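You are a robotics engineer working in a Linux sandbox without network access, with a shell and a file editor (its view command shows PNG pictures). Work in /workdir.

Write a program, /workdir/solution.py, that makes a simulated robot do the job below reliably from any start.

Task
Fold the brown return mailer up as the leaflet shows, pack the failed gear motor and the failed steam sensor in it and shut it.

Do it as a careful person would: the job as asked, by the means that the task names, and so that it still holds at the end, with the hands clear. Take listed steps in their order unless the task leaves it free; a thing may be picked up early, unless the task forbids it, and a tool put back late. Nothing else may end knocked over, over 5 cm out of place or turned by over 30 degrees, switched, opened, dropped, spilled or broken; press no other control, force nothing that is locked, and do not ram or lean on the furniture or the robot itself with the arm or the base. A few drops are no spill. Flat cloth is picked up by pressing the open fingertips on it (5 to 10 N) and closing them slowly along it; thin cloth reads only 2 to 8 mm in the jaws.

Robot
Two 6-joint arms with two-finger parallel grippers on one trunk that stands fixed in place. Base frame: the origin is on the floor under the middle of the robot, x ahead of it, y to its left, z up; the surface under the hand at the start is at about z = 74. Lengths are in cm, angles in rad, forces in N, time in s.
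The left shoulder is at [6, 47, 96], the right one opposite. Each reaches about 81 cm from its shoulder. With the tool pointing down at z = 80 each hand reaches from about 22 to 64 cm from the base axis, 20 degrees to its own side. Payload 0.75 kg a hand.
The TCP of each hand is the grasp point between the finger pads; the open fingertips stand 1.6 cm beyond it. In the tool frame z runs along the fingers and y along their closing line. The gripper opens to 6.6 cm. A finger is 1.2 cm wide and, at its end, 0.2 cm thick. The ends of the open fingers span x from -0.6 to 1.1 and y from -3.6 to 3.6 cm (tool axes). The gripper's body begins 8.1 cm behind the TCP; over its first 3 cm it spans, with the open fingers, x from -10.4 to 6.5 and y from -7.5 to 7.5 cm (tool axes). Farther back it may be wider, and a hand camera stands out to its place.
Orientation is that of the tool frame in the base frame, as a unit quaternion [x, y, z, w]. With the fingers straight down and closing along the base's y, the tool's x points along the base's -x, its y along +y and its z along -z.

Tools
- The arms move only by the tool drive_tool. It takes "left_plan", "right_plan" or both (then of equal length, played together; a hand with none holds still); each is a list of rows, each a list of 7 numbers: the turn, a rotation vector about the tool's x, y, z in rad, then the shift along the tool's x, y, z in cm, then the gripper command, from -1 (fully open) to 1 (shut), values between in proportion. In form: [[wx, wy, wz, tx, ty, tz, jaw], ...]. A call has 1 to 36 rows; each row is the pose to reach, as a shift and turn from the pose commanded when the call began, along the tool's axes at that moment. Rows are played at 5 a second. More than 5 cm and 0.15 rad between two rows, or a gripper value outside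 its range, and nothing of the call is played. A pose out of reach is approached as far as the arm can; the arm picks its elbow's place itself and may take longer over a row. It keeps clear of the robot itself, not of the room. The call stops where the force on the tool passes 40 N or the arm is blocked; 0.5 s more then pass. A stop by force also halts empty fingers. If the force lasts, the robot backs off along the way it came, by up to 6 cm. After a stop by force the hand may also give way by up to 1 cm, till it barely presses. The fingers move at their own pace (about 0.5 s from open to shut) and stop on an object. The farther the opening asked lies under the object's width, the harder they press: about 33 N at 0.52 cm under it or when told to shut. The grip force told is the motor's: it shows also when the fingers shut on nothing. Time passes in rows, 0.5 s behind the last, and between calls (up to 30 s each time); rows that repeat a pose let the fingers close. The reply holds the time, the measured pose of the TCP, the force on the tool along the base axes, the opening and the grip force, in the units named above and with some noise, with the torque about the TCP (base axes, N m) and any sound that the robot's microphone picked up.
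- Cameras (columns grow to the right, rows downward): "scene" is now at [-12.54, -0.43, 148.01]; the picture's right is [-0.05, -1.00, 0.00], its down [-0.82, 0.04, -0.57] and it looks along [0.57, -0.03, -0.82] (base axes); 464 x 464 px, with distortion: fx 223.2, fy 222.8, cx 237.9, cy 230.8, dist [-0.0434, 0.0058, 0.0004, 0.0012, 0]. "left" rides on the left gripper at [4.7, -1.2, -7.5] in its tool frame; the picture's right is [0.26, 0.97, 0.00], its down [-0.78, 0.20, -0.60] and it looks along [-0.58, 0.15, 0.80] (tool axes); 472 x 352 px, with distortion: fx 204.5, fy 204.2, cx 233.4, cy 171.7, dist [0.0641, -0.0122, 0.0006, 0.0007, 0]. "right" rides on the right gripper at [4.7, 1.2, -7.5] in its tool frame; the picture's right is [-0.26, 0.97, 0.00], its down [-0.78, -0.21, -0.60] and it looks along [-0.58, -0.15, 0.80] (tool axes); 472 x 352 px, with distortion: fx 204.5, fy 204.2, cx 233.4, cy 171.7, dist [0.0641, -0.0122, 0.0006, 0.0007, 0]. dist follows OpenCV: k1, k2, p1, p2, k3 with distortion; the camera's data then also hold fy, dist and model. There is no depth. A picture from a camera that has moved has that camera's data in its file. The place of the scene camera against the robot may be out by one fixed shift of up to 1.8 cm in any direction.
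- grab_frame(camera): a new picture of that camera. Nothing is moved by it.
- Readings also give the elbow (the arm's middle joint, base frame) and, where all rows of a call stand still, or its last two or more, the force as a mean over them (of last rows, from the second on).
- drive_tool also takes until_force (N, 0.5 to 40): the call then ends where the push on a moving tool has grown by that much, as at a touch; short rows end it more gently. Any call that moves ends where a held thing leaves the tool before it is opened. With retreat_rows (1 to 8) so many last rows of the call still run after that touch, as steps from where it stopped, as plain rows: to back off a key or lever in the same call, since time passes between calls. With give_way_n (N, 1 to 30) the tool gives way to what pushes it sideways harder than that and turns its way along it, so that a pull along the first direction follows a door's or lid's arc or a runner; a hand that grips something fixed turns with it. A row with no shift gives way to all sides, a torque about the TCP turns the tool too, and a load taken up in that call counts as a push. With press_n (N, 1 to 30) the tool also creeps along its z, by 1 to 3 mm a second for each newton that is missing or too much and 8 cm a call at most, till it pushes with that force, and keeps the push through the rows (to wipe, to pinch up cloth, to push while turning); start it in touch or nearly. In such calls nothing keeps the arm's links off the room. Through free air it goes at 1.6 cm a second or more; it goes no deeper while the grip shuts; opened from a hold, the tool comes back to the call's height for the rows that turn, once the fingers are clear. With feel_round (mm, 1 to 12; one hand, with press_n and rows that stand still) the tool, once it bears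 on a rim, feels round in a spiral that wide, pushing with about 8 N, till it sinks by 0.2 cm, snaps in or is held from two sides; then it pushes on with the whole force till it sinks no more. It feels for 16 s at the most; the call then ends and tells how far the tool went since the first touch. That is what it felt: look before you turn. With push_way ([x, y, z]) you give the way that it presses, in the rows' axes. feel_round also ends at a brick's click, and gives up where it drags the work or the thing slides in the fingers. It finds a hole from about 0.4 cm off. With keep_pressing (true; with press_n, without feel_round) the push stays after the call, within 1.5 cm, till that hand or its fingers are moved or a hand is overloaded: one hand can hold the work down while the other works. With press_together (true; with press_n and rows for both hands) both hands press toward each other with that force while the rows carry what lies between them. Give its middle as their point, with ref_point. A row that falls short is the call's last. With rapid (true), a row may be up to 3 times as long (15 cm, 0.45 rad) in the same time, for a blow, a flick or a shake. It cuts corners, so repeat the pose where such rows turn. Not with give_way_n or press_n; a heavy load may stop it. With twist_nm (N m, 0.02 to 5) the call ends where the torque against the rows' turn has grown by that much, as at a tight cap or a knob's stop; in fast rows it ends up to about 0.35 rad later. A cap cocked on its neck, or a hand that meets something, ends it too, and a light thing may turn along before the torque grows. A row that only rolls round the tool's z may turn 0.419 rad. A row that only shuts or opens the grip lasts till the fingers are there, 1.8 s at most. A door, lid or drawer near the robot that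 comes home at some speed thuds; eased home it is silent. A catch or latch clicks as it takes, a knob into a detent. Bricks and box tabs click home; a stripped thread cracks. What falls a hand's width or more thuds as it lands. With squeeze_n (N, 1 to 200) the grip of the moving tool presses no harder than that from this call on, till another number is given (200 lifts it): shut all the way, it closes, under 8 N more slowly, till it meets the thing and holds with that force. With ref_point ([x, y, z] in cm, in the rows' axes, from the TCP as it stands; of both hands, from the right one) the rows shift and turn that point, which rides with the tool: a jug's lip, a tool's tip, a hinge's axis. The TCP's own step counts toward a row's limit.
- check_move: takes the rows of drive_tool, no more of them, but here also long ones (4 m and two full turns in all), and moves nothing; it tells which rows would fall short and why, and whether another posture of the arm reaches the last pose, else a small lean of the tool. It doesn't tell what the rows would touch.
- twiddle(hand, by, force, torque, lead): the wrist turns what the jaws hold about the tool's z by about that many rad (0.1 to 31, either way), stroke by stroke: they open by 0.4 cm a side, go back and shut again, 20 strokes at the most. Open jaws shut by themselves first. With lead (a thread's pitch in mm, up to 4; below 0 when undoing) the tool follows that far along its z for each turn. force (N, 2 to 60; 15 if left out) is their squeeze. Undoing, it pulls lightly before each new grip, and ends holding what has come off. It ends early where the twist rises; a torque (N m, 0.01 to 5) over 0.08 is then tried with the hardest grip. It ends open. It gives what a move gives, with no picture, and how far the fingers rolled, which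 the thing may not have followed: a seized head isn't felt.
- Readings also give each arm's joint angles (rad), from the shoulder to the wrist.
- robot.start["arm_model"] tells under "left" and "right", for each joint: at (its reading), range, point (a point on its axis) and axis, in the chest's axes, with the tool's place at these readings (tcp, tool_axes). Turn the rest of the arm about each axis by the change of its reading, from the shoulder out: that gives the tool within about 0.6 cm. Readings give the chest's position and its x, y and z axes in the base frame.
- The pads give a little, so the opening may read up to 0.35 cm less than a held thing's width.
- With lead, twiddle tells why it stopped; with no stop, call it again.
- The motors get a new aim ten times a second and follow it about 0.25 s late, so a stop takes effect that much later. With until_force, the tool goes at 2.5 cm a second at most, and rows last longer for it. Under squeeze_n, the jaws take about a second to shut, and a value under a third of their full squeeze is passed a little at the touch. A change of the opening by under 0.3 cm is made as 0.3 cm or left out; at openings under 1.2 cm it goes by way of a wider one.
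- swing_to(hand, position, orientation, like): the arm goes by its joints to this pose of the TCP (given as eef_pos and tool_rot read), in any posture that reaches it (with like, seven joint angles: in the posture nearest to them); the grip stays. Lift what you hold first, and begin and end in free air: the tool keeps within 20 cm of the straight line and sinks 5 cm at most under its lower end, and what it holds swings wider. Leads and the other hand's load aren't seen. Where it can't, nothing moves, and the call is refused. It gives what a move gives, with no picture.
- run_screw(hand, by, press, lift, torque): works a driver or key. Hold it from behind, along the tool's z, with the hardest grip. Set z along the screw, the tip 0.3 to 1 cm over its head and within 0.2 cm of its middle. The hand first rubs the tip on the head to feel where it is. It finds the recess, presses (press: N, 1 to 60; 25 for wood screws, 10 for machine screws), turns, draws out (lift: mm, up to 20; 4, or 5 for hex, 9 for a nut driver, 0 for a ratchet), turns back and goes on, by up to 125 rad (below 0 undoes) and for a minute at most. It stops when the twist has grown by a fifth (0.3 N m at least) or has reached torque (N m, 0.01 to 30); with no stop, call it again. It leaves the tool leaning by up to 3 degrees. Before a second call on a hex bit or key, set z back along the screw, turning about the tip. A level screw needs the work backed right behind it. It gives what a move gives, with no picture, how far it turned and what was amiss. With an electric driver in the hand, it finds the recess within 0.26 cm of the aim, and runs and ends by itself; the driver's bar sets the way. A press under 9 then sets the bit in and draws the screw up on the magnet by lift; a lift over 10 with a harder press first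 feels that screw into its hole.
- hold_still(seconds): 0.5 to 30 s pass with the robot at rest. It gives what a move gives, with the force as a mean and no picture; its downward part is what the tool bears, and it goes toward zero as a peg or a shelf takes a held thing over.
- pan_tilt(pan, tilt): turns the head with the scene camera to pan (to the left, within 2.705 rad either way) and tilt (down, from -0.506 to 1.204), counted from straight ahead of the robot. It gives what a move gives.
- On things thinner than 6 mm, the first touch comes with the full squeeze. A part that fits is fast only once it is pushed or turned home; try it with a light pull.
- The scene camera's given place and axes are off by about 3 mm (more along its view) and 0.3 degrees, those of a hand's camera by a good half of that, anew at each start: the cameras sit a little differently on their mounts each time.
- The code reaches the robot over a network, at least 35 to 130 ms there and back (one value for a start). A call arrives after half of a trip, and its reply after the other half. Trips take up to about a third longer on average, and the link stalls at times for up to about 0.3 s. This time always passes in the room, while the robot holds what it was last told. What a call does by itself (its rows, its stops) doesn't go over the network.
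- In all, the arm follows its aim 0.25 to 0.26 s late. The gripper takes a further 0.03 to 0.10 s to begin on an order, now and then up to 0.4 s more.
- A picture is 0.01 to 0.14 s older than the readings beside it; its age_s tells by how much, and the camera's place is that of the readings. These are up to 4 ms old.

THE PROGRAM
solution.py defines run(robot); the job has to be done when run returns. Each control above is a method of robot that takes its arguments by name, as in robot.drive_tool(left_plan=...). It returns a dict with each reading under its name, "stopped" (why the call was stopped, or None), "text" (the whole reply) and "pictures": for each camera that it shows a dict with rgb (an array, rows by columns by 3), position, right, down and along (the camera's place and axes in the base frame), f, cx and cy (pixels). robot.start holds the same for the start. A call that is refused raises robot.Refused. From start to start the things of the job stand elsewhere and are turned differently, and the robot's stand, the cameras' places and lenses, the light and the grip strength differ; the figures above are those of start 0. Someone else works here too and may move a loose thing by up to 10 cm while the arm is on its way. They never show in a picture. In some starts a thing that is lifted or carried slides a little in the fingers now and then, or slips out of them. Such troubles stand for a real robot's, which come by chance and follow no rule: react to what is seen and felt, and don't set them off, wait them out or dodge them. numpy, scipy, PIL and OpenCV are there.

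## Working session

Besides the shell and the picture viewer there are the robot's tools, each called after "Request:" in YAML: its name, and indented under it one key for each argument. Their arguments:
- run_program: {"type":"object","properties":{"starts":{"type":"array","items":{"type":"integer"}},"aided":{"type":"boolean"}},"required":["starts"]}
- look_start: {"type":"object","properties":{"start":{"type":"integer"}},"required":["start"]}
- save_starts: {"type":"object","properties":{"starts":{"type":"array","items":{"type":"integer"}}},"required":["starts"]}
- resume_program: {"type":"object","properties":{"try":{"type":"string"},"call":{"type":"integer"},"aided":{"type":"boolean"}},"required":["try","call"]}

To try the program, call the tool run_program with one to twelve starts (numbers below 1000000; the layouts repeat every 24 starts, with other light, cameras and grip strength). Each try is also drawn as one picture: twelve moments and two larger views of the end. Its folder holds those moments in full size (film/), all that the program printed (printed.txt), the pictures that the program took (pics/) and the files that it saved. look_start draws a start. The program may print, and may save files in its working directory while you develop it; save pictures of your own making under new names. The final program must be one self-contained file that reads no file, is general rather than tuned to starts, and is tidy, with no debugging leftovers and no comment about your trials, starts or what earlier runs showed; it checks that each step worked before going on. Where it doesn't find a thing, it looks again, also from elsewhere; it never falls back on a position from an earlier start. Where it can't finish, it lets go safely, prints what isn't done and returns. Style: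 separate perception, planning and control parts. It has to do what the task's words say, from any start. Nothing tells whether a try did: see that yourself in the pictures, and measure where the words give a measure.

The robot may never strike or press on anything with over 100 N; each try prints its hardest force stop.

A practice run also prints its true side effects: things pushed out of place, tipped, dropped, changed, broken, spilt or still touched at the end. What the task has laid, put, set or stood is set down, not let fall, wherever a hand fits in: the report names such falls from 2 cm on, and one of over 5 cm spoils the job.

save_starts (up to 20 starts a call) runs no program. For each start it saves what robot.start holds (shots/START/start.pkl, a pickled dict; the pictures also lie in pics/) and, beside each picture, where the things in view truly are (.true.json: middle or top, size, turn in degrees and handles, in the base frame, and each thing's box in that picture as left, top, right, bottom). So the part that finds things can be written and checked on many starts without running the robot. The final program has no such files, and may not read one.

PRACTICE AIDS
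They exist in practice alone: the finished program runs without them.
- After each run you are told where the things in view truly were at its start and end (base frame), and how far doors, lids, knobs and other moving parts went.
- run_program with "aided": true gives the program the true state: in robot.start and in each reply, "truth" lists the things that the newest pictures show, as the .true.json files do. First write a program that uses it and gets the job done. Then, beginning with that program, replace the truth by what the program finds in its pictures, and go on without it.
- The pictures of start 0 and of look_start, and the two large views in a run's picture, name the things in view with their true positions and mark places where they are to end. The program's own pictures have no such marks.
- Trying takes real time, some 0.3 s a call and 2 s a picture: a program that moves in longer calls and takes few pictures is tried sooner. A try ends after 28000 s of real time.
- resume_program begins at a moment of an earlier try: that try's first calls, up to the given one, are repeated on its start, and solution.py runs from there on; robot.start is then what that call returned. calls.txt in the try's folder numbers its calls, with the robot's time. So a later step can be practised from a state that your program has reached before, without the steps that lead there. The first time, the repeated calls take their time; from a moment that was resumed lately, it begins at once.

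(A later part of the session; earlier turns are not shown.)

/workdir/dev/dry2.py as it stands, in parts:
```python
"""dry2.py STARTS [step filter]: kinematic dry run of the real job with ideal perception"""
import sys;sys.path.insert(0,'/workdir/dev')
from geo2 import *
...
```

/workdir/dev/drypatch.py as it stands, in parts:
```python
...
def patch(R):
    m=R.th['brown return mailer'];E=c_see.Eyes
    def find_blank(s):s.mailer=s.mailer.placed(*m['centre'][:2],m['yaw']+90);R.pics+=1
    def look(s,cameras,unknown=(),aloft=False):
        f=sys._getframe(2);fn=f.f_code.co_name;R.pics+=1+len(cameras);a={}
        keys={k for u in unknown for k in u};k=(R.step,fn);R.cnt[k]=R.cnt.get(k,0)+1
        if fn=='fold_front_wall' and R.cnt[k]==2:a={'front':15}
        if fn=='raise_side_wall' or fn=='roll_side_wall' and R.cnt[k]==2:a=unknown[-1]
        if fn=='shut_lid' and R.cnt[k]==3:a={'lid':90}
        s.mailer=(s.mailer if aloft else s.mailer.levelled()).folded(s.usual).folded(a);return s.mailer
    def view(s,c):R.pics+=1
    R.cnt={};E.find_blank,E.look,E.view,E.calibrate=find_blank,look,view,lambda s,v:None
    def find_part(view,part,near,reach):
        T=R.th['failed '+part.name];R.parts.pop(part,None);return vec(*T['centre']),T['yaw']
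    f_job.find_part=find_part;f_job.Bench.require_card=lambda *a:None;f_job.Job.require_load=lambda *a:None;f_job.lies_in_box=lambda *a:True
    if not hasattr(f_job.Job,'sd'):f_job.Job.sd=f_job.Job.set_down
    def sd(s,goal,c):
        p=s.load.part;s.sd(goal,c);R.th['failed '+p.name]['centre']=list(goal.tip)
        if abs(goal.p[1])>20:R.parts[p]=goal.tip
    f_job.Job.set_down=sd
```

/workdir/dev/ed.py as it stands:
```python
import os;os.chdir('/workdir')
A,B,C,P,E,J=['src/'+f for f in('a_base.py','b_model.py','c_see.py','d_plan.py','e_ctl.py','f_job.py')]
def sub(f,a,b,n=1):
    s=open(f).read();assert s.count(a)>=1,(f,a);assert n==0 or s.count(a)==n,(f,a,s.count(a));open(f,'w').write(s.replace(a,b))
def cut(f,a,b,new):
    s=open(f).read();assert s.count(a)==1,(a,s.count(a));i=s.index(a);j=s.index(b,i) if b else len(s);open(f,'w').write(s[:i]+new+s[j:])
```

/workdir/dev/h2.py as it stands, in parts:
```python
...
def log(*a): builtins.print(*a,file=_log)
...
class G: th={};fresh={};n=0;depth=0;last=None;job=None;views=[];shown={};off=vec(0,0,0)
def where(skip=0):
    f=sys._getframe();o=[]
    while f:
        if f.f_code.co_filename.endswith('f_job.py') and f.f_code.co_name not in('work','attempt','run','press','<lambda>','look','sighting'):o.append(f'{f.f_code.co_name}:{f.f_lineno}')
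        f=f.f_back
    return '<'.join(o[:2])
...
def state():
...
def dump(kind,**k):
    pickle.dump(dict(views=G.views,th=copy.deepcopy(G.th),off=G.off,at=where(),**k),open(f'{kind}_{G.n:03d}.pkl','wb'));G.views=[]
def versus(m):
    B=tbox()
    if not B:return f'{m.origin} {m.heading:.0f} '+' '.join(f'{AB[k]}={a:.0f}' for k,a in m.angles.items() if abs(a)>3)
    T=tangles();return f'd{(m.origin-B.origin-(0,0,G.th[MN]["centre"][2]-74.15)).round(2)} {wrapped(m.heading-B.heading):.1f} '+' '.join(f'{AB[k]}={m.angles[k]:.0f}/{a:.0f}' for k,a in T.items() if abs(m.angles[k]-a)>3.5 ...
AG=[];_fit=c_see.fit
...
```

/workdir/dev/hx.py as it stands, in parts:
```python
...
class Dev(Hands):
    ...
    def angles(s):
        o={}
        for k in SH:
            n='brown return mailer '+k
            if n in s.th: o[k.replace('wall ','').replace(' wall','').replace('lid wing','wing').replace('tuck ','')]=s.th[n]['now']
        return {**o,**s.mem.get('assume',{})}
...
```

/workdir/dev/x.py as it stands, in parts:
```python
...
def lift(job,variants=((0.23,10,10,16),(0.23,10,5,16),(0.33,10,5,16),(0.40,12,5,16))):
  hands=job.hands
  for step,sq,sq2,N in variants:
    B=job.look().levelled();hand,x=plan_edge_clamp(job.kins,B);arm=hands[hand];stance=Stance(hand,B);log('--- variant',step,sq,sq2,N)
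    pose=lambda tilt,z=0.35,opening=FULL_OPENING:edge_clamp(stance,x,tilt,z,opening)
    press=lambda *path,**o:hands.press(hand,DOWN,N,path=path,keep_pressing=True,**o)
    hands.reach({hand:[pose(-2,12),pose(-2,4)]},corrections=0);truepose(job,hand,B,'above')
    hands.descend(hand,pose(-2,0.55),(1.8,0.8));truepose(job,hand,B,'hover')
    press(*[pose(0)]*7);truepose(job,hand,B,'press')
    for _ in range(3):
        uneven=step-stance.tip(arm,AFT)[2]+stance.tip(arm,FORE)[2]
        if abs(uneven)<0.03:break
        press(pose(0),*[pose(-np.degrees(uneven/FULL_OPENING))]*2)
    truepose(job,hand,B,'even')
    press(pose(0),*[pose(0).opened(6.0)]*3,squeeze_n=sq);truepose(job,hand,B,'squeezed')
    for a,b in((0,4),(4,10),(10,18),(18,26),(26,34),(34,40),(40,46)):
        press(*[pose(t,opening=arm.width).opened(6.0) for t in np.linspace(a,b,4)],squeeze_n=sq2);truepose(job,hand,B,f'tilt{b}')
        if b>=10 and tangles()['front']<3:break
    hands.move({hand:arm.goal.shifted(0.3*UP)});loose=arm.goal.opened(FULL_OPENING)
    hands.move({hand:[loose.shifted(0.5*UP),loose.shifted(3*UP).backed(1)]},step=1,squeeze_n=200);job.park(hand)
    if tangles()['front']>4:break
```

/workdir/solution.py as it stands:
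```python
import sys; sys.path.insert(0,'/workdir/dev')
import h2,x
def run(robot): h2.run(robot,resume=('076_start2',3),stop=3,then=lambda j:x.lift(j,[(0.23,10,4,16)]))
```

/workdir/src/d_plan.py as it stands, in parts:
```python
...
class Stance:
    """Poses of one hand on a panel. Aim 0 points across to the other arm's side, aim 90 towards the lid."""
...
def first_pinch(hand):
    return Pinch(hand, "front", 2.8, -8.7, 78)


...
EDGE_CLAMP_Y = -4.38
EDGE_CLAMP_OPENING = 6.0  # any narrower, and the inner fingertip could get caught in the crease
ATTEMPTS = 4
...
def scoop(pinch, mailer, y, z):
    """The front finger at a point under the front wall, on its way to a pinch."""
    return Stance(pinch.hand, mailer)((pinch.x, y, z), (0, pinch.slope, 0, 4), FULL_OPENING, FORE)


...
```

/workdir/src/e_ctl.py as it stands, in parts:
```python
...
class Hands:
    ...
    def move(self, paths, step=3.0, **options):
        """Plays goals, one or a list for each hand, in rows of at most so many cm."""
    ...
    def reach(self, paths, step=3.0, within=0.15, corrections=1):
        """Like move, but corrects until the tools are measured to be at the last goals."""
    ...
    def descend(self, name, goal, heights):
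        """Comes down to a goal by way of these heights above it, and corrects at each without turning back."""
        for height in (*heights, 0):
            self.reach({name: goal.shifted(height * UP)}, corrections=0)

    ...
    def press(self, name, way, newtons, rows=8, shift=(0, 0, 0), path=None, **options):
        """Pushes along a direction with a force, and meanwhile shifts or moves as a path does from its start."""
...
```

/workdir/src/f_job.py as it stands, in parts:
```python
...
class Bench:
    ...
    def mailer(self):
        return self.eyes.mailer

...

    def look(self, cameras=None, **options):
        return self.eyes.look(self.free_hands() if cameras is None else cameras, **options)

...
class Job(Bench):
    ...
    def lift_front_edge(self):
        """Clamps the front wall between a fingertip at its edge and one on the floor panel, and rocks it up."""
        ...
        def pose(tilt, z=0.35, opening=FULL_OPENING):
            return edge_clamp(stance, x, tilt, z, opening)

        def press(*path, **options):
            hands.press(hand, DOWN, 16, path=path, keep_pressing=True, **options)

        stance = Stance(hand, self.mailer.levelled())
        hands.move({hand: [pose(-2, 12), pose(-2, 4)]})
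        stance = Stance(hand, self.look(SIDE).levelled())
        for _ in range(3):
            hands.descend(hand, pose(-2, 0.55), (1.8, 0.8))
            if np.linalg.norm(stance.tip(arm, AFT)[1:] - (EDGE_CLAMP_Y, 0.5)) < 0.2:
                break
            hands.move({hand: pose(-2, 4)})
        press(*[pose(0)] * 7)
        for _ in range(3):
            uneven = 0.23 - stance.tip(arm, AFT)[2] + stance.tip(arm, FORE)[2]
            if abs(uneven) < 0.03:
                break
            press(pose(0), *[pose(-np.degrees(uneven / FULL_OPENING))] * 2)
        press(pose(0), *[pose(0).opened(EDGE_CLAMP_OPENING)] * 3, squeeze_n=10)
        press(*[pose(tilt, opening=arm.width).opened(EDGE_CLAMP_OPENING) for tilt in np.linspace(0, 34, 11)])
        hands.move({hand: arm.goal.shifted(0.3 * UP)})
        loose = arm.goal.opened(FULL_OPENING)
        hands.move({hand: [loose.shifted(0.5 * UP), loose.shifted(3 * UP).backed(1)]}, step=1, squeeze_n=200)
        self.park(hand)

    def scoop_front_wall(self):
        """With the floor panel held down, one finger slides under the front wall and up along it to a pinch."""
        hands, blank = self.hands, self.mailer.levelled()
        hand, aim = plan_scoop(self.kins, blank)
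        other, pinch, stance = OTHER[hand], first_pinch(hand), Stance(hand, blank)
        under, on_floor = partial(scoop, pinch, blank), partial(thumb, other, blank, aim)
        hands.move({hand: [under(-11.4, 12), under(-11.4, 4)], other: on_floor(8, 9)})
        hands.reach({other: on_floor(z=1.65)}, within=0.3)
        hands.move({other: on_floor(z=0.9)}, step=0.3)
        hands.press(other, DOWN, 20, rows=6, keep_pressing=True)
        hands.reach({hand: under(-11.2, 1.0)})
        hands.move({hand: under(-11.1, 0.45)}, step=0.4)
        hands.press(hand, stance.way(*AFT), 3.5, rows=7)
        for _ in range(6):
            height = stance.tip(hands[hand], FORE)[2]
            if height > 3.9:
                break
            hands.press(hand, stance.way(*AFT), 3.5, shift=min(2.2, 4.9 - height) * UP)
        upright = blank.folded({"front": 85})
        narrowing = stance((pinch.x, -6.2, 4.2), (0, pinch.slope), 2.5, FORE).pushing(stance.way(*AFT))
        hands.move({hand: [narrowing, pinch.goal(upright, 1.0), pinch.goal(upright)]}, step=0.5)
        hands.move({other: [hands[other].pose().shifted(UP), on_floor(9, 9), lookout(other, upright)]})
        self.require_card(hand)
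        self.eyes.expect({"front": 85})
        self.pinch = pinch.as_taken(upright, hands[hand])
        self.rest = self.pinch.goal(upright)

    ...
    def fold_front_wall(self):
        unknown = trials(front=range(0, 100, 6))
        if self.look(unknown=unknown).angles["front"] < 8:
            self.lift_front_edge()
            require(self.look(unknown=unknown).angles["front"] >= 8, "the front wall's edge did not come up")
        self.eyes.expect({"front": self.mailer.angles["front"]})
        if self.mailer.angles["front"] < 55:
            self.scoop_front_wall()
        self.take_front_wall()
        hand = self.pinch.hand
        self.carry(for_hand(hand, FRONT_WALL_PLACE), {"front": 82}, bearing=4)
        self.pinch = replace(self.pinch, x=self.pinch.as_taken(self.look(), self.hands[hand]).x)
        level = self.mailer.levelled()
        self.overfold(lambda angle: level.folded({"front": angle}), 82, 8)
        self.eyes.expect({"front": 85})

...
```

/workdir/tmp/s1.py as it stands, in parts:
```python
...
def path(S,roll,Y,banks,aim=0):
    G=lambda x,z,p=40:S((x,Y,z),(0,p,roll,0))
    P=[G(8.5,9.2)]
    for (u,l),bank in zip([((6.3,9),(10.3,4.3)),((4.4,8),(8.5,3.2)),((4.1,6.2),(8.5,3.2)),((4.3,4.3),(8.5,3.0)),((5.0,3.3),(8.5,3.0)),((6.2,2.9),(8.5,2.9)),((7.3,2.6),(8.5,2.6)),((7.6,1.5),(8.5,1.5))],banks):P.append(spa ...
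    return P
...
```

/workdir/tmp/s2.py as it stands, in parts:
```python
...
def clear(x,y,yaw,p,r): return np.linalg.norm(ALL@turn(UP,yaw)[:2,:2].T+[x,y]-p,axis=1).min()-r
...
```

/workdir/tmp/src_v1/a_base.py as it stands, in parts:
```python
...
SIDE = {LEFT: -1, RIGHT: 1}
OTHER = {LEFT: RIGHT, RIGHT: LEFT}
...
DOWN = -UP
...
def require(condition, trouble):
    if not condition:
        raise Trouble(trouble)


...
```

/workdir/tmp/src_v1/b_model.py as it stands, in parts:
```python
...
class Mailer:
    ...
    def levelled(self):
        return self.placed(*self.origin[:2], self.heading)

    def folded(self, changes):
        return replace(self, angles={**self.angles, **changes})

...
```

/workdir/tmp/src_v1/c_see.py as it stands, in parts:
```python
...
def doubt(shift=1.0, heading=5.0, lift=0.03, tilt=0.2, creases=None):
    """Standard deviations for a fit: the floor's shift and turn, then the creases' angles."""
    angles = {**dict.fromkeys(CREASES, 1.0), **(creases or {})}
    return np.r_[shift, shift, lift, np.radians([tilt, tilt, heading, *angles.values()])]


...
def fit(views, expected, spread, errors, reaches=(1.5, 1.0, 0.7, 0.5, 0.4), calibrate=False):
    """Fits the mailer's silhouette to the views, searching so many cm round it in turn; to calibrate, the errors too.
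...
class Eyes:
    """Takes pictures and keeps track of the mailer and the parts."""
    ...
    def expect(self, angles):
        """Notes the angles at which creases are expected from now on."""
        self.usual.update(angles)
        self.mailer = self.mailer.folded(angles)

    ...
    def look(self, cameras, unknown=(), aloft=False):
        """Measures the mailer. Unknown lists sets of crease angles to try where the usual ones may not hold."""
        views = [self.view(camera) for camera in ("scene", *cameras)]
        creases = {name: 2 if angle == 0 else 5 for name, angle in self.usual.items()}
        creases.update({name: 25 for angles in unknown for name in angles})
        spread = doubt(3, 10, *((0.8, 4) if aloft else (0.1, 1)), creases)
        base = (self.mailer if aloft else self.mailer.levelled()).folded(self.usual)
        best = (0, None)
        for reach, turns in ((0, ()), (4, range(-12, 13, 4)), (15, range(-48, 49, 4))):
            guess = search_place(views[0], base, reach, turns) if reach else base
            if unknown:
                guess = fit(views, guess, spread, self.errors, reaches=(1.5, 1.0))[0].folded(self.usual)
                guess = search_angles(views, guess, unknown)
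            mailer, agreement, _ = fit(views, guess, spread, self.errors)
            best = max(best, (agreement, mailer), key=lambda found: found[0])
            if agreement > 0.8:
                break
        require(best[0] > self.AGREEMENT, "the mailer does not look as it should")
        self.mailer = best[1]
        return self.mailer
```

Request:
resume_program:
  try: "076_start2"
  call: 61
  aided: true

```text
start 2: the program ran to its end; ended at 84 s after 24 calls; force stops 0; side effects: none; picture: runs/078_start2/film.png
truly, at the start (base frame, cm): brown return mailer middle [39.8, -1.9, 74.1], turned -121.0 degrees; failed gear motor middle [48.8, 31.7, 74.9], turned 27.0 degrees; brown return mailer inside top [40.2, -2.1, 74.3], turned -121.0 degrees; failed steam sensor middle [36.8, -23.9, 74.9], turned -167.0 degrees; brown return mailer right inner wall middle [30.7, -17.0, 74.1], turned to -0.0 degrees (shut 90.0, open 0.0); brown return mailer right wall top middle [32.3, -14.3, 74.1], turned to -0.0 degrees (shut 90.0, open 0.0); brown return mailer right back ear middle [41.2, -14.5, 74.1], turned to 0.0 degrees (shut 90.0, open 0.0); brown return mailer right outer wall middle [34.0, -11.5, 74.1], turned to -0.0 degrees (shut 90.0, open 0.0); brown return mailer right lid wing middle [48.2, -17.9, 74.1], turned to 0.0 degrees (shut 90.0, open 0.0); brown return mailer right front ear middle [28.1, -6.6, 74.1], turned to -0.0 degrees (shut 90.0, open 0.0); brown return mailer back wall middle [46.5, -5.9, 74.1], turned to -0.0 degrees (shut 90.0, open 0.0); brown return mailer lid middle [53.1, -9.9, 74.1], turned to -0.0 degrees (shut 90.0, open 0.0); brown return mailer front wall middle [33.2, 2.1, 74.1], turned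 to 0.0 degrees (shut 90.0, open 0.0); brown return mailer left front ear middle [38.5, 10.7, 74.1], turned to -0.0 degrees (shut 90.0, open 0.0); brown return mailer tuck flap middle [59.3, -13.6, 74.1], turned to -0.0 degrees (shut 90.0, open 0.0); brown return mailer left back ear middle [51.6, 2.8, 74.1], turned to 0.0 degrees (shut 90.0, open 0.0)
truly, at the end (base frame, cm): brown return mailer middle [40.0, -1.8, 74.1], turned -122.0 degrees; failed gear motor middle [42.5, 39.2, 74.9], turned 27.0 degrees; brown return mailer inside top [40.3, -2.0, 74.3], turned -122.0 degrees; failed steam sensor middle [42.0, -39.1, 74.9], turned 125.0 degrees; brown return mailer left inner wall middle [49.3, 13.1, 74.2], turned to -0.0 degrees (shut 90.0, open 0.0); brown return mailer left wall top middle [47.6, 10.5, 74.2], turned to -0.0 degrees (shut 90.0, open 0.0); brown return mailer right inner wall middle [30.7, -16.8, 74.2], turned to -0.0 degrees (shut 90.0, open 0.0); brown return mailer left outer wall middle [45.9, 7.7, 74.2], turned to 0.2 degrees (shut 90.0, open 0.0); brown return mailer right wall top middle [32.4, -14.2, 74.2], turned to -0.0 degrees (shut 90.0, open 0.0); brown return mailer right outer wall middle [34.1, -11.4, 74.2], turned to 0.1 degrees (shut 90.0, open 0.0); brown return mailer left front ear middle [38.8, 10.8, 74.2], turned to 0.0 degrees (shut 90.0, open 0.0); brown return mailer left back ear middle [51.8, 2.7, 74.1], turned to -0.0 degrees (shut 90.0, open 0.0); brown return mailer right back ear middle [41.2, -14.5, 74.2], turned to 0.0 degrees (shut 90.0, open 0.0); brown return mailer right front ear middle [28.2, -6.4, 74.2], turned to 0.1 degrees (shut 90.0, open 0.0); brown return mailer left lid wing middle [58.0,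 -2.1, 74.2], turned to 0.0 degrees (shut 90.0, open 0.0); brown return mailer right lid wing middle [48.2, -17.9, 74.2], turned to 0.0 degrees (shut 90.0, open 0.0)
truly, parts that move: brown return mailer right inner wall turns from 90 (shut) to 0 (open) degrees: -0 at the start, -0 to -0 on the way, -0 at the end; brown return mailer right wall top turns from 90 (shut) to 0 (open) degrees: -0 at the start, -0 to -0 on the way, -0 at the end; brown return mailer right back ear turns from 90 (shut) to 0 (open) degrees: 0 at the start, 0 to 0 on the way, 0 at the end; brown return mailer right outer wall turns from 90 (shut) to 0 (open) degrees: -0 at the start, -0 to 0.1 on the way, 0.1 at the end; brown return mailer right lid wing turns from 90 (shut) to 0 (open) degrees: 0 at the start, 0 to 0 on the way, 0 at the end; brown return mailer right front ear turns from 90 (shut) to 0 (open) degrees: -0 at the start, -0 to 0.1 on the way, 0.1 at the end; brown return mailer back wall turns from 90 (shut) to 0 (open) degrees: -0 at the start, -0 to -0 on the way, -0 at the end; brown return mailer lid turns from 90 (shut) to 0 (open) degrees: -0 at the start, -0 to -0 on the way, -0 at the end
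ALL DONE (resume call 62) t=66
```

```bash
cd /workdir; dev/lg 078 'TP|---|##|Error|END'; grep -h -A3 "left_gripper_width\|grip_force" runs/078*/printed.txt | head
```

```text
--- /workdir/runs/078_start2
## ALL DONE (resume call 62) t=66
--- variant 0.23 10 4 16
   TP above ag0.86 sd0.21,[0.75 0.6 ] read in[-4.42  4.06] out[-11.     3.77] | seen in[-4.35  4.24] out[-10.93   3.92] w6.59 F=0.0
   TP hover ag0.84 sd0.21,[0.7  0.56] read in[-4.36  0.36] out[-10.94   0.12] | seen in[-4.25  0.64] out[-10.84   0.37] w6.59 F=0.0
   TP press ag0.83 sd0.21,[0.69 0.55] read in[-4.34  0.02] out[-10.92  -0.24] | seen in[-4.24  0.31] out[-10.83   0.02] w6.59 F=0.0
   TP even ag0.83 sd0.20,[0.66 0.55] read in[-4.34  0.02] out[-10.92  -0.24] | seen in[-4.24  0.26] out[-10.83  -0.02] w6.59 F=0.0
   TP squeezed ag0.84 sd0.22,[0.71 0.55] read in[-4.38 -0.01] out[-10.72  -0.26] | seen in[-4.27  0.33] out[-10.61   0.06] w6.34 F=0.1
   TP tilt4 ag0.84 sd0.21,[0.71 0.56] read in[-4.36  0.02] out[-10.69   0.17] | seen in[-4.24  0.35] out[-10.58   0.48] w6.34 F=4.1
   TP tilt10 ag0.83 sd0.22,[0.72 0.58] read in[-4.37  0.04] out[-10.43   0.83] | seen in[-4.23  0.36] out[-10.29   1.14] w6.11 F=0.0
END box[40.0, -1.8, 74.1] -32 t0 motor[42.5, 39.2, 74.9] 27 t0 sensor[42.0, -39.1, 74.9] 125 t0
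```

```bash
cd /workdir; sed -i 's/opened(6.0)/opened(5.85)/g' dev/x.py; dev/xs 076_start2 3 "lambda j:x.lift(j,[(0.23,12,20,22)])"
```

```text
=== 3 fold the front wall up (resume call 61) t=65
```

Request:
resume_program:
  try: "076_start2"
  call: 61
  aided: true

```text
start 2: the program ran to its end; ended at 96 s after 35 calls; force stops 0; side effects: none; picture: runs/079_start2/film.png
truly, at the start (base frame, cm): brown return mailer middle [39.8, -1.9, 74.1], turned -121.0 degrees; failed gear motor middle [48.8, 31.7, 74.9], turned 27.0 degrees; brown return mailer inside top [40.2, -2.1, 74.3], turned -121.0 degrees; failed steam sensor middle [36.8, -23.9, 74.9], turned -167.0 degrees; brown return mailer right inner wall middle [30.7, -17.0, 74.1], turned to -0.0 degrees (shut 90.0, open 0.0); brown return mailer right wall top middle [32.3, -14.3, 74.1], turned to -0.0 degrees (shut 90.0, open 0.0); brown return mailer right back ear middle [41.2, -14.5, 74.1], turned to 0.0 degrees (shut 90.0, open 0.0); brown return mailer right outer wall middle [34.0, -11.5, 74.1], turned to -0.0 degrees (shut 90.0, open 0.0); brown return mailer right lid wing middle [48.2, -17.9, 74.1], turned to 0.0 degrees (shut 90.0, open 0.0); brown return mailer right front ear middle [28.1, -6.6, 74.1], turned to -0.0 degrees (shut 90.0, open 0.0); brown return mailer back wall middle [46.5, -5.9, 74.1], turned to -0.0 degrees (shut 90.0, open 0.0); brown return mailer lid middle [53.1, -9.9, 74.1], turned to -0.0 degrees (shut 90.0, open 0.0); brown return mailer front wall middle [33.2, 2.1, 74.1], turned to 0.0 degrees (shut 90.0, open 0.0); brown return mailer left front ear middle [38.5, 10.7, 74.1], turned to -0.0 degrees (shut 90.0, open 0.0);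 brown return mailer tuck flap middle [59.3, -13.6, 74.1], turned to -0.0 degrees (shut 90.0, open 0.0); brown return mailer left back ear middle [51.6, 2.8, 74.1], turned to 0.0 degrees (shut 90.0, open 0.0)
truly, at the end (base frame, cm): brown return mailer middle [40.0, -1.8, 74.2], turned -122.0 degrees; failed gear motor middle [42.5, 39.2, 74.9], turned 27.0 degrees; brown return mailer inside top [40.3, -2.0, 74.3], turned -122.0 degrees; failed steam sensor middle [42.0, -39.1, 74.9], turned 125.0 degrees; brown return mailer left inner wall middle [49.2, 13.2, 74.2], turned to -0.0 degrees (shut 90.0, open 0.0); brown return mailer left wall top middle [47.6, 10.5, 74.2], turned to -0.0 degrees (shut 90.0, open 0.0); brown return mailer left outer wall middle [45.9, 7.8, 74.2], turned to 0.0 degrees (shut 90.0, open 0.0); brown return mailer right inner wall middle [30.7, -16.8, 74.2], turned to -0.0 degrees (shut 90.0, open 0.0); brown return mailer right wall top middle [32.4, -14.1, 74.2], turned to -0.0 degrees (shut 90.0, open 0.0); brown return mailer left front ear middle [38.8, 10.8, 74.8], turned to -0.0 degrees (shut 90.0, open 0.0); brown return mailer right outer wall middle [34.1, -11.4, 74.2], turned to 0.2 degrees (shut 90.0, open 0.0); brown return mailer left back ear middle [51.8, 2.8, 74.2], turned to 0.0 degrees (shut 90.0, open 0.0); brown return mailer right front ear middle [28.2, -6.4, 74.8], turned to 0.1 degrees (shut 90.0, open 0.0); brown return mailer right back ear middle [41.2, -14.4, 74.2], turned to 0.0 degrees (shut 90.0, open 0.0); brown return mailer left lid wing middle [58.0, -2.0, 74.2], turned to -0.0 degrees (shut 90.0, open 0.0); brown return mailer front wall middle [33.4, 2.2, 74.8], turned to 13.3 degrees (shut 90.0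, open 0.0)
truly, parts that move: brown return mailer right inner wall turns from 90 (shut) to 0 (open) degrees: -0 at the start, -0 to -0 on the way, -0 at the end; brown return mailer right wall top turns from 90 (shut) to 0 (open) degrees: -0 at the start, -0 to -0 on the way, -0 at the end; brown return mailer right back ear turns from 90 (shut) to 0 (open) degrees: 0 at the start, 0 to 0 on the way, 0 at the end; brown return mailer right outer wall turns from 90 (shut) to 0 (open) degrees: -0 at the start, -0 to 0.2 on the way, 0.2 at the end; brown return mailer right lid wing turns from 90 (shut) to 0 (open) degrees: 0 at the start, 0 to 0 on the way, 0 at the end; brown return mailer right front ear turns from 90 (shut) to 0 (open) degrees: -0 at the start, -0 to 0.1 on the way, 0.1 at the end; brown return mailer back wall turns from 90 (shut) to 0 (open) degrees: -0 at the start, -0 to -0 on the way, -0 at the end; brown return mailer lid turns from 90 (shut) to 0 (open) degrees: -0 at the start, -0 to -0 on the way, -0 at the end
ALL DONE (resume call 62) t=66
```

```bash
cd /workdir; dev/lg 079 'TP|---|##|Error|END|!!'
```

```text
--- /workdir/runs/079_start2
## ALL DONE (resume call 62) t=66
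--- variant 0.23 12 20 22
   TP above ag0.85 sd0.21,[0.75 0.6 ] read in[-4.36  4.07] out[-10.94   3.78] | seen in[-4.29  4.27] out[-10.87   3.96] w6.59 F=0.0
   TP hover ag0.83 sd0.22,[0.72 0.56] read in[-4.35  0.51] out[-10.94   0.3 ] | seen in[-4.25  0.78] out[-10.83   0.56] w6.59 F=0.0
   TP press ag0.84 sd0.19,[0.65 0.55] read in[-4.32  0.02] out[-10.91  -0.18] | seen in[-4.24  0.26] out[-10.82   0.05] w6.59 F=0.1
   TP even ag0.85 sd0.19,[0.65 0.55] read in[-4.32  0.02] out[-10.9   -0.23] | seen in[-4.23  0.26] out[-10.81  -0.01] w6.59 F=0.1
   TP squeezed ag0.85 sd0.20,[0.67 0.55] read in[-4.34  0.02] out[-10.67  -0.23] | seen in[-4.25  0.32] out[-10.58   0.07] w6.34 F=0.1
   TP tilt4 ag0.85 sd0.21,[0.7  0.55] read in[-4.34  0.03] out[-10.65   0.13] | seen in[-4.25  0.3 ] out[-10.56   0.39] w6.32 F=3.7
   TP tilt10 ag0.85 sd0.21,[0.71 0.55] read in[-4.34  0.03] out[-10.58   0.81] | seen in[-4.23  0.31] out[-10.47   1.08] w6.29 F=10.3
   TP tilt18 ag0.85 sd0.19,[0.71 0.55] read in[-4.34  0.05] out[-10.39   1.65] | seen in[-4.24  0.29] out[-10.29   1.9 ] w6.26 F=18.9
   TP tilt26 ag0.82 sd0.18,[0.74 0.67] read in[-4.33  0.09] out[-10.03   2.47] | seen in[-4.26  0.3 ] out[-9.95  2.7 ] w6.18 F=27.6
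   TP tilt34 ag0.81 sd0.35,[1.35 1.13] read in[-4.37  0.12] out[-9.61  3.24] | seen in[-4.33  0.31] out[-9.56  3.45] w6.1 F=36.3
   TP tilt40 ag0.68 sd0.36,[1.23 1.09] read in[-4.46  0.14] out[-8.87  3.47] | seen in[-4.44  0.27] out[-8.84  3.62] w5.54 F=13.3
   TP tilt46 ag0.76 sd0.35,[1.19 1.09] read in[-4.44  0.14] out[-8.42  3.88] | seen in[-4.48  0.22] out[-8.44  3.98] w5.47 F=13.3
END box[40.0, -1.8, 74.2] -32 t0 F=13 motor[42.5, 39.2, 74.9] 27 t0 sensor[42.0, -39.1, 74.9] 125 t0
```

```bash
cd /workdir; python - <<'X'
import sys;sys.path.insert(0,'/workdir/dev')
from ed import *
sub(P,'EDGE_CLAMP_OPENING = 6.0 ','EDGE_CLAMP_OPENING = 5.85 ')
sub(J,'hands.press(hand, DOWN, 16, path=path','hands.press(hand, DOWN, 22, path=path')
sub(J,'* 3, squeeze_n=10)','* 3, squeeze_n=12)')
sub(J,'for tilt in np.linspace(0, 34, 11)])','for tilt in np.linspace(0, 34, 11)],\n              squeeze_n=20)')
sub(J,'stance = Stance(hand, self.look(SIDE).levelled())','stance = Stance(hand, self.eyes.sight(hand))')
sub(J,'''        other, pinch, stance = OTHER[hand], first_pinch(hand), Stance(hand, blank)
        under, on_floor = partial(scoop, pinch, blank), partial(thumb, other, blank, aim)
        hands.move({hand: [under(-11.4, 12), under(-11.4, 4)], other: on_floor(8, 9)})
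''','''        other, pinch = OTHER[hand], first_pinch(hand)
        on_floor = partial(thumb, other, blank, aim)
        hands.move({hand: [scoop(pinch, blank, -11.4, z) for z in (12, 3.5)], other: on_floor(8, 9)})
        seen = self.eyes.sight(hand)
        stance = Stance(hand, seen)
''')
sub(J,'''        hands.reach({hand: under(-11.2, 1.0)})
        hands.move({hand: under(-11.1, 0.45)}, step=0.4)
''','''        hands.descend(hand, scoop(pinch, seen, -11.2, 0.45), (1.6, 0.7))
''')
cut(J,'''        if self.look(unknown=unknown).angles["front"] < 8:''','''        if self.mailer.angles["front"] < 55:''','''        self.eyes.expect({"front": self.look(unknown=unknown).angles["front"]})
        if self.mailer.angles["front"] < 9:
            self.lift_front_edge()
            self.eyes.expect({"front": self.look(unknown=unknown).angles["front"]})
            require(self.mailer.angles["front"] >= 9, "the front wall's edge did not come up")
''')
sub(C,'''    def look(self, cameras''','''    def sight(self, hand):
        """The mailer as one hand's camera alone sees it: a frame in which that arm's remaining errors cancel."""
        expected = self.mailer.levelled().folded(self.usual)
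        seen, agreement, _ = fit([self.view(hand)], expected, doubt(0.7, 3, 0.7, 1, self.crease_doubts()), self.errors)
        require(agreement > 0.5, "the mailer is no longer where it was")
        return seen

    def crease_doubts(self):
        return {name: 2 if angle == 0 else 5 for name, angle in self.usual.items()}

    def look(self, cameras''')
sub(C,'''        creases = {name: 2 if angle == 0 else 5 for name, angle in self.usual.items()}
        creases.update({name: 25 for angles in unknown for name in angles})
''','''        creases = {**self.crease_doubts(), **{name: 25 for angles in unknown for name in angles}}
''')
X
cat >> dev/h2.py <<'X'
_sight=Eyes.sight
def sight(s,hand,*a,**k):
    G.views=[];AG.clear();inp=dict(mailer=s.mailer,usual=dict(s.usual),errors=copy.deepcopy(s.errors));r=None
    try:r=_sight(s,hand,*a,**k);return r
    finally:log(f'[{G.n}] SIGHT {where()} {hand[0]} ag{AG} '+(versus(r)+f' tilt{np.degrees(r.axes[:2,2]).round(1)}' if r else 'FAILED'),state());dump('sight',out=r,**inp)
Eyes.sight=sight
X
sed -i "s/    R.cnt={};E.find_blank/    E.sight=lambda s,h:s.mailer.levelled().folded(s.usual)\n    R.cnt={};E.find_blank/" dev/drypatch.py
dev/stub "attempts=2"; python dev/dry2.py 2 xx
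```

```text
time 469.0000000000001 calls 254 pics 96
```

Request:
run_program:
  starts: [2,16]
  aided: true

```text
start 2: the program ran to its end; ended at 651 s after 491 calls; force stops 0; side effects: none; picture: runs/080_start2/film.png
truly, at the start (base frame, cm): brown return mailer middle [39.8, -1.9, 74.1], turned -121.0 degrees; failed gear motor middle [48.8, 31.7, 74.9], turned 27.0 degrees; brown return mailer inside top [40.2, -2.1, 74.3], turned -121.0 degrees; failed steam sensor middle [36.8, -23.9, 74.9], turned -167.0 degrees; brown return mailer right inner wall middle [30.7, -17.0, 74.1], turned to -0.0 degrees (shut 90.0, open 0.0); brown return mailer right wall top middle [32.3, -14.3, 74.1], turned to -0.0 degrees (shut 90.0, open 0.0); brown return mailer right back ear middle [41.2, -14.5, 74.1], turned to 0.0 degrees (shut 90.0, open 0.0); brown return mailer right outer wall middle [34.0, -11.5, 74.1], turned to -0.0 degrees (shut 90.0, open 0.0); brown return mailer right lid wing middle [48.2, -17.9, 74.1], turned to 0.0 degrees (shut 90.0, open 0.0); brown return mailer right front ear middle [28.1, -6.6, 74.1], turned to -0.0 degrees (shut 90.0, open 0.0); brown return mailer back wall middle [46.5, -5.9, 74.1], turned to -0.0 degrees (shut 90.0, open 0.0); brown return mailer lid middle [53.1, -9.9, 74.1], turned to -0.0 degrees (shut 90.0, open 0.0); brown return mailer front wall middle [33.2, 2.1, 74.1], turned to 0.0 degrees (shut 90.0, open 0.0); brown return mailer left front ear middle [38.5, 10.7, 74.1], turned to -0.0 degrees (shut 90.0, open 0.0); brown return mailer tuck flap middle [59.3, -13.6, 74.1], turned to -0.0 degrees (shut 90.0, open 0.0); brown return mailer left back ear middle [51.6, 2.8,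 74.1], turned to 0.0 degrees (shut 90.0, open 0.0)
truly, at the end (base frame, cm): brown return mailer left wall top middle [36.4, 8.4, 80.0], turned to 82.9 degrees (shut 90.0, open 0.0); brown return mailer right wall top middle [36.0, -7.6, 80.0], turned to 82.1 degrees (shut 90.0, open 0.0); brown return mailer left lid wing middle [36.3, 7.4, 78.1], turned to 96.6 degrees (shut 90.0, open 0.0); brown return mailer left outer wall middle [36.4, 8.8, 77.1], turned to 89.6 degrees (shut 90.0, open 0.0); brown return mailer right outer wall middle [36.0, -7.9, 77.1], turned to 89.6 degrees (shut 90.0, open 0.0); brown return mailer right lid wing middle [36.0, -6.3, 78.2], turned to 103.3 degrees (shut 90.0, open 0.0); brown return mailer lid middle [36.2, 0.4, 80.2], turned to 86.1 degrees (shut 90.0, open 0.0); brown return mailer tuck flap middle [31.5, 0.5, 77.9], turned to 93.3 degrees (shut 90.0, open 0.0); brown return mailer back wall middle [41.0, 0.3, 77.1], turned to 90.9 degrees (shut 90.0, open 0.0); brown return mailer front wall middle [31.2, 0.5, 77.0], turned to 89.4 degrees (shut 90.0, open 0.0)
truly, parts that move: brown return mailer right inner wall turns from 90 (shut) to 0 (open) degrees: -0 at the start, -0 to 110.4 on the way, 97.1 at the end; brown return mailer right wall top turns from 90 (shut) to 0 (open) degrees: -0 at the start, -0 to 86.8 on the way, 82.1 at the end; brown return mailer right back ear turns from 90 (shut) to 0 (open) degrees: 0 at the start, -23.5 to 172 on the way, 89.4 at the end; brown return mailer right outer wall turns from 90 (shut) to 0 (open) degrees: -0 at the start, -0 to 91.1 on the way, 89.6 at the end; brown return mailer right lid wing turns from 90 (shut) to 0 (open) degrees: 0 at the start, 0 to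 172 on the way, 103.3 at the end; brown return mailer right front ear turns from 90 (shut) to 0 (open) degrees: -0 at the start, -17.7 to 172 on the way, 89.4 at the end; brown return mailer back wall turns from 90 (shut) to 0 (open) degrees: -0 at the start, -0 to 139.4 on the way, 90.9 at the end; brown return mailer lid turns from 90 (shut) to 0 (open) degrees: -0 at the start, -3.8 to 86.1 on the way, 86.1 at the end
Could not fold the front wall up: the left jaws hold 0.0 cm instead of the card.
Could not roll the left side wall in: the left side wall is not locked.
Could not fold the wings: the right jaws hold 0.0 cm instead of the card.
Could not shut the lid: the lid does not stay shut.
Could not shut the lid: the right hand cannot reach [ 34.5 -17.7  90.2].
Not done from shut the lid

start 16: the program ran to its end; ended at 156 s after 132 calls; force stops 1, the hardest at 40 N; side effects: none; picture: runs/080_start16/film.png
truly, at the start (base frame, cm): brown return mailer middle [33.5, 4.6, 74.1], turned -59.0 degrees; failed gear motor middle [45.1, 32.5, 74.9], turned -66.0 degrees; brown return mailer inside top [33.8, 4.8, 74.3], turned -59.0 degrees; failed steam sensor middle [54.2, -23.0, 74.9], turned -141.0 degrees; brown return mailer right front ear middle [32.1, -8.0, 74.1], turned to -0.0 degrees (shut 90.0, open 0.0); brown return mailer right outer wall middle [39.2, -5.1, 74.1], turned to -0.0 degrees (shut 90.0, open 0.0); brown return mailer right wall top middle [40.9, -7.8, 74.1], turned to -0.0 degrees (shut 90.0, open 0.0); brown return mailer right inner wall middle [42.5, -10.5, 74.1], turned to -0.0 degrees (shut 90.0, open 0.0); brown return mailer left lid wing middle [42.0, 20.5, 74.1], turned to 0.0 degrees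 (shut 90.0, open 0.0); brown return mailer front wall middle [26.8, 0.6, 74.1], turned to 0.0 degrees (shut 90.0, open 0.0); brown return mailer right back ear middle [45.2, -0.2, 74.1], turned to 0.0 degrees (shut 90.0, open 0.0); brown return mailer left back ear middle [34.8, 17.2, 74.1], turned to 0.0 degrees (shut 90.0, open 0.0); brown return mailer back wall middle [40.2, 8.6, 74.1], turned to -0.0 degrees (shut 90.0, open 0.0); brown return mailer lid middle [46.7, 12.5, 74.1], turned to -0.0 degrees (shut 90.0, open 0.0); brown return mailer tuck flap middle [53.0, 16.2, 74.1], turned to -0.0 degrees (shut 90.0, open 0.0); brown return mailer left inner wall middle [24.4, 19.7, 74.1], turned to -0.0 degrees (shut 90.0, open 0.0)
truly, at the end (base frame, cm): brown return mailer middle [33.8, 4.1, 74.2], turned -58.0 degrees; failed gear motor middle [42.3, 39.1, 74.9], turned -66.0 degrees; brown return mailer inside top [34.1, 4.3, 74.3], turned -58.0 degrees; failed steam sensor middle [41.8, -38.7, 74.9], turned 126.0 degrees; brown return mailer left inner wall middle [24.5, 19.1, 74.2], turned to -0.0 degrees (shut 90.0, open 0.0); brown return mailer right inner wall middle [43.0, -10.9, 74.3], turned to -0.0 degrees (shut 90.0, open 0.0); brown return mailer left wall top middle [26.2, 16.4, 74.2], turned to -0.1 degrees (shut 90.0, open 0.0); brown return mailer right wall top middle [41.4, -8.2, 74.2], turned to -0.0 degrees (shut 90.0, open 0.0); brown return mailer left outer wall middle [27.9, 13.7, 74.2], turned to 0.1 degrees (shut 90.0, open 0.0); brown return mailer right outer wall middle [39.7, -5.5, 74.2], turned to 0.7 degrees (shut 90.0, open 0.0); brown return mailer left front ear middle [22.3, 8.9, 75.6], turned to 0.0 degrees (shut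 90.0, open 0.0); brown return mailer right front ear middle [32.9, -8.3, 75.6], turned to 0.0 degrees (shut 90.0, open 0.0); brown return mailer left back ear middle [35.0, 16.7, 74.2], turned to 0.1 degrees (shut 90.0, open 0.0); brown return mailer right back ear middle [45.6, -0.5, 74.2], turned to 0.0 degrees (shut 90.0, open 0.0); brown return mailer left lid wing middle [42.0, 20.1, 74.2], turned to 0.0 degrees (shut 90.0, open 0.0); brown return mailer right lid wing middle [51.8, 4.3, 74.2], turned to 0.1 degrees (shut 90.0, open 0.0)
truly, parts that move: brown return mailer right front ear turns from 90 (shut) to 0 (open) degrees: -0 at the start, -0 to -0 on the way, 0 at the end; brown return mailer right outer wall turns from 90 (shut) to 0 (open) degrees: -0 at the start, -0 to 0.9 on the way, 0.7 at the end; brown return mailer right wall top turns from 90 (shut) to 0 (open) degrees: -0 at the start, -0 to -0 on the way, -0 at the end; brown return mailer right inner wall turns from 90 (shut) to 0 (open) degrees: -0 at the start, -0 to -0 on the way, -0 at the end; brown return mailer left lid wing turns from 90 (shut) to 0 (open) degrees: 0 at the start, 0 to 0 on the way, 0 at the end; brown return mailer front wall turns from 90 (shut) to 0 (open) degrees: 0 at the start, 0 to 39.9 on the way, 32.8 at the end; brown return mailer right back ear turns from 90 (shut) to 0 (open) degrees: 0 at the start, 0 to 0 on the way, 0 at the end; brown return mailer left back ear turns from 90 (shut) to 0 (open) degrees: 0 at the start, 0 to 0.1 on the way, 0.1 at the end
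Could not move the steam sensor out of the way: the steam sensor is no longer where it was.
Could not fold the front wall up: stopped in row 6 (left hand): the force on the tool passed its limit at 40 N (the readings are from after the stop); the commanded pose is now the measured one.
Could not fold the front wall up: the right jaws hold 0.0 cm instead of the card.
Not done from fold the front wall up
```

```bash
cd /workdir; dev/lg 080 'SIGHT|##|===|!!|END|INBOX'
```

```text
--- /workdir/runs/080_start16
=== 0 find the mailer (resume call 0) t=0
=== 1 move the gear motor out of the way (resume call 25) t=22
=== 2 move the steam sensor out of the way (resume call 44) t=46
## Could not move the steam sensor out of the way: the steam sensor is no longer where it was.
=== 3 fold the front wall up (resume call 73) t=84
[78] SIGHT lift_front_edge:138<fold_front_wall:206 l ag[0.92] d[0.01 0.01 0.03] -0.0  tilt[0. 0.] 
  !! 84 lift_front_edge:151<fold_front_wall:206 ['stopped in row 6 (left hand): the force on the tool passed its limit at 40 N (the readings are from after the stop); the commanded pose is now the measured one']
## Could not fold the front wall up: stopped in row 6 (left hand): the force on the tool passed its limit at 40 N (the readings are from after the stop); the commanded pose is now the measured one.
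[95] SIGHT lift_front_edge:138<fold_front_wall:206 l ag[0.93] d[0.04 0.03 0.05] 0.2  tilt[0.  0.1] 
[113] SIGHT scoop_front_wall:165<fold_front_wall:210 r ag[0.73] d[-0.05  0.1  -0.05] -0.5  tilt[0.2 0.1] 
## Could not fold the front wall up: the right jaws hold 0.0 cm instead of the card.
## Not done from fold the front wall up
END box[33.8, 4.1, 74.2] 32 t0 F=33 motor[42.3, 39.1, 74.9] -66 t0 sensor[41.8, -38.7, 74.9] 126 t0
--- /workdir/runs/080_start2
=== 0 find the mailer (resume call 0) t=0
=== 1 move the gear motor out of the way (resume call 25) t=21
=== 2 move the steam sensor out of the way (resume call 41) t=40
=== 3 fold the front wall up (resume call 61) t=64
[66] SIGHT lift_front_edge:138<fold_front_wall:206 r ag[0.85] d[-0.13  0.01 -0.05] 0.0  tilt[ 0.1 -0. ] 
[80] SIGHT scoop_front_wall:165<fold_front_wall:210 l ag[0.85] d[-0.04  0.04 -0.25] -0.1  tilt[ 0.1 -0.2] 
## Could not fold the front wall up: the left jaws hold 0.0 cm instead of the card.
[103] SIGHT scoop_front_wall:165<fold_front_wall:210 l ag[0.86] d[-0.   -0.02 -0.24] 0.8  tilt[ 0.1 -0.1] 
=== 4 fold the back wall up (resume call 124) t=163
=== 5 fold the left front ear in (resume call 154) t=219
=== 6 fold the right front ear in (resume call 171) t=242
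=== 7 fold the left back ear in (resume call 192) t=269
=== 8 fold the right back ear in (resume call 214) t=298
=== 9 roll the right side wall in (resume call 234) t=324
  !! 254 roll_side_wall:337 ['stopped in row 2 (right hand): the held thing left the tool; the commanded pose is now the measured one']
  !! 261 seat_tab:317<roll_side_wall:338 ['heard: click']
=== 10 roll the left side wall in (resume call 267) t=368
  !! 295 roll_side_wall:337 ['stopped in row 2 (left hand): the held thing left the tool; the commanded pose is now the measured one']
## Could not roll the left side wall in: the left side wall is not locked.
  !! 333 roll_side_wall:337 ['stopped in row 2 (left hand): the held thing left the tool; the commanded pose is now the measured one']
  !! 338 seat_tab:317<roll_side_wall:338 ['heard: click']
=== 11 set the box straight (resume call 344) t=469
=== 12 pack the gear motor (resume call 351) t=477
[376] INBOX True
=== 13 pack the steam sensor (resume call 378) t=508
[402] INBOX True
=== 14 fold the wings (resume call 404) t=539
## Could not fold the wings: the right jaws hold 0.0 cm instead of the card.
=== 15 shut the lid (resume call 451) t=604
## Could not shut the lid: the lid does not stay shut.
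## Could not shut the lid: the right hand cannot reach [ 34.5 -17.7  90.2].
## Not done from shut the lid
END box[36.2, 0.4, 74.1] -1 t0 F=89 B=91 L=86 T=93 lfe=89 lbe=89 lw=97 lo=90 lt=83 li=96 rfe=89 rbe=89 rw=103 ro=90 rt=82 ri=97 motor[36.2, 2.6, 75.2] -9 t0 sensor[35.8, -2.4, 75.2] 178 t0
```

```bash
cd /workdir; wc -l src/*.py; ls dev; cat dev/stub; cat solution.py
```

```text
  107 src/a_base.py
  167 src/b_model.py
  373 src/c_see.py
  314 src/d_plan.py
  176 src/e_ctl.py
  533 src/f_job.py
 1670 total
__pycache__
clr.py
ctl.py
dall
dry.py
dry2.py
drypatch.py
ed.py
ev.py
fit0.py
fit1.py
fit2.py
geo2.py
h2.py
hx.py
ik.py
lg
lg2
lib.py
model.py
mont.py
ops.py
pre
rect.py
sn.py
srch.py
stub
t1.py
viz.py
x.py
xs
#!/bin/bash
cat > /workdir/solution.py <<X
import sys; sys.path.insert(0,'/workdir/dev')
import h2
def run(robot): h2.run(robot,$1)
X
import sys; sys.path.insert(0,'/workdir/dev')
import h2
def run(robot): h2.run(robot,attempts=2)
```

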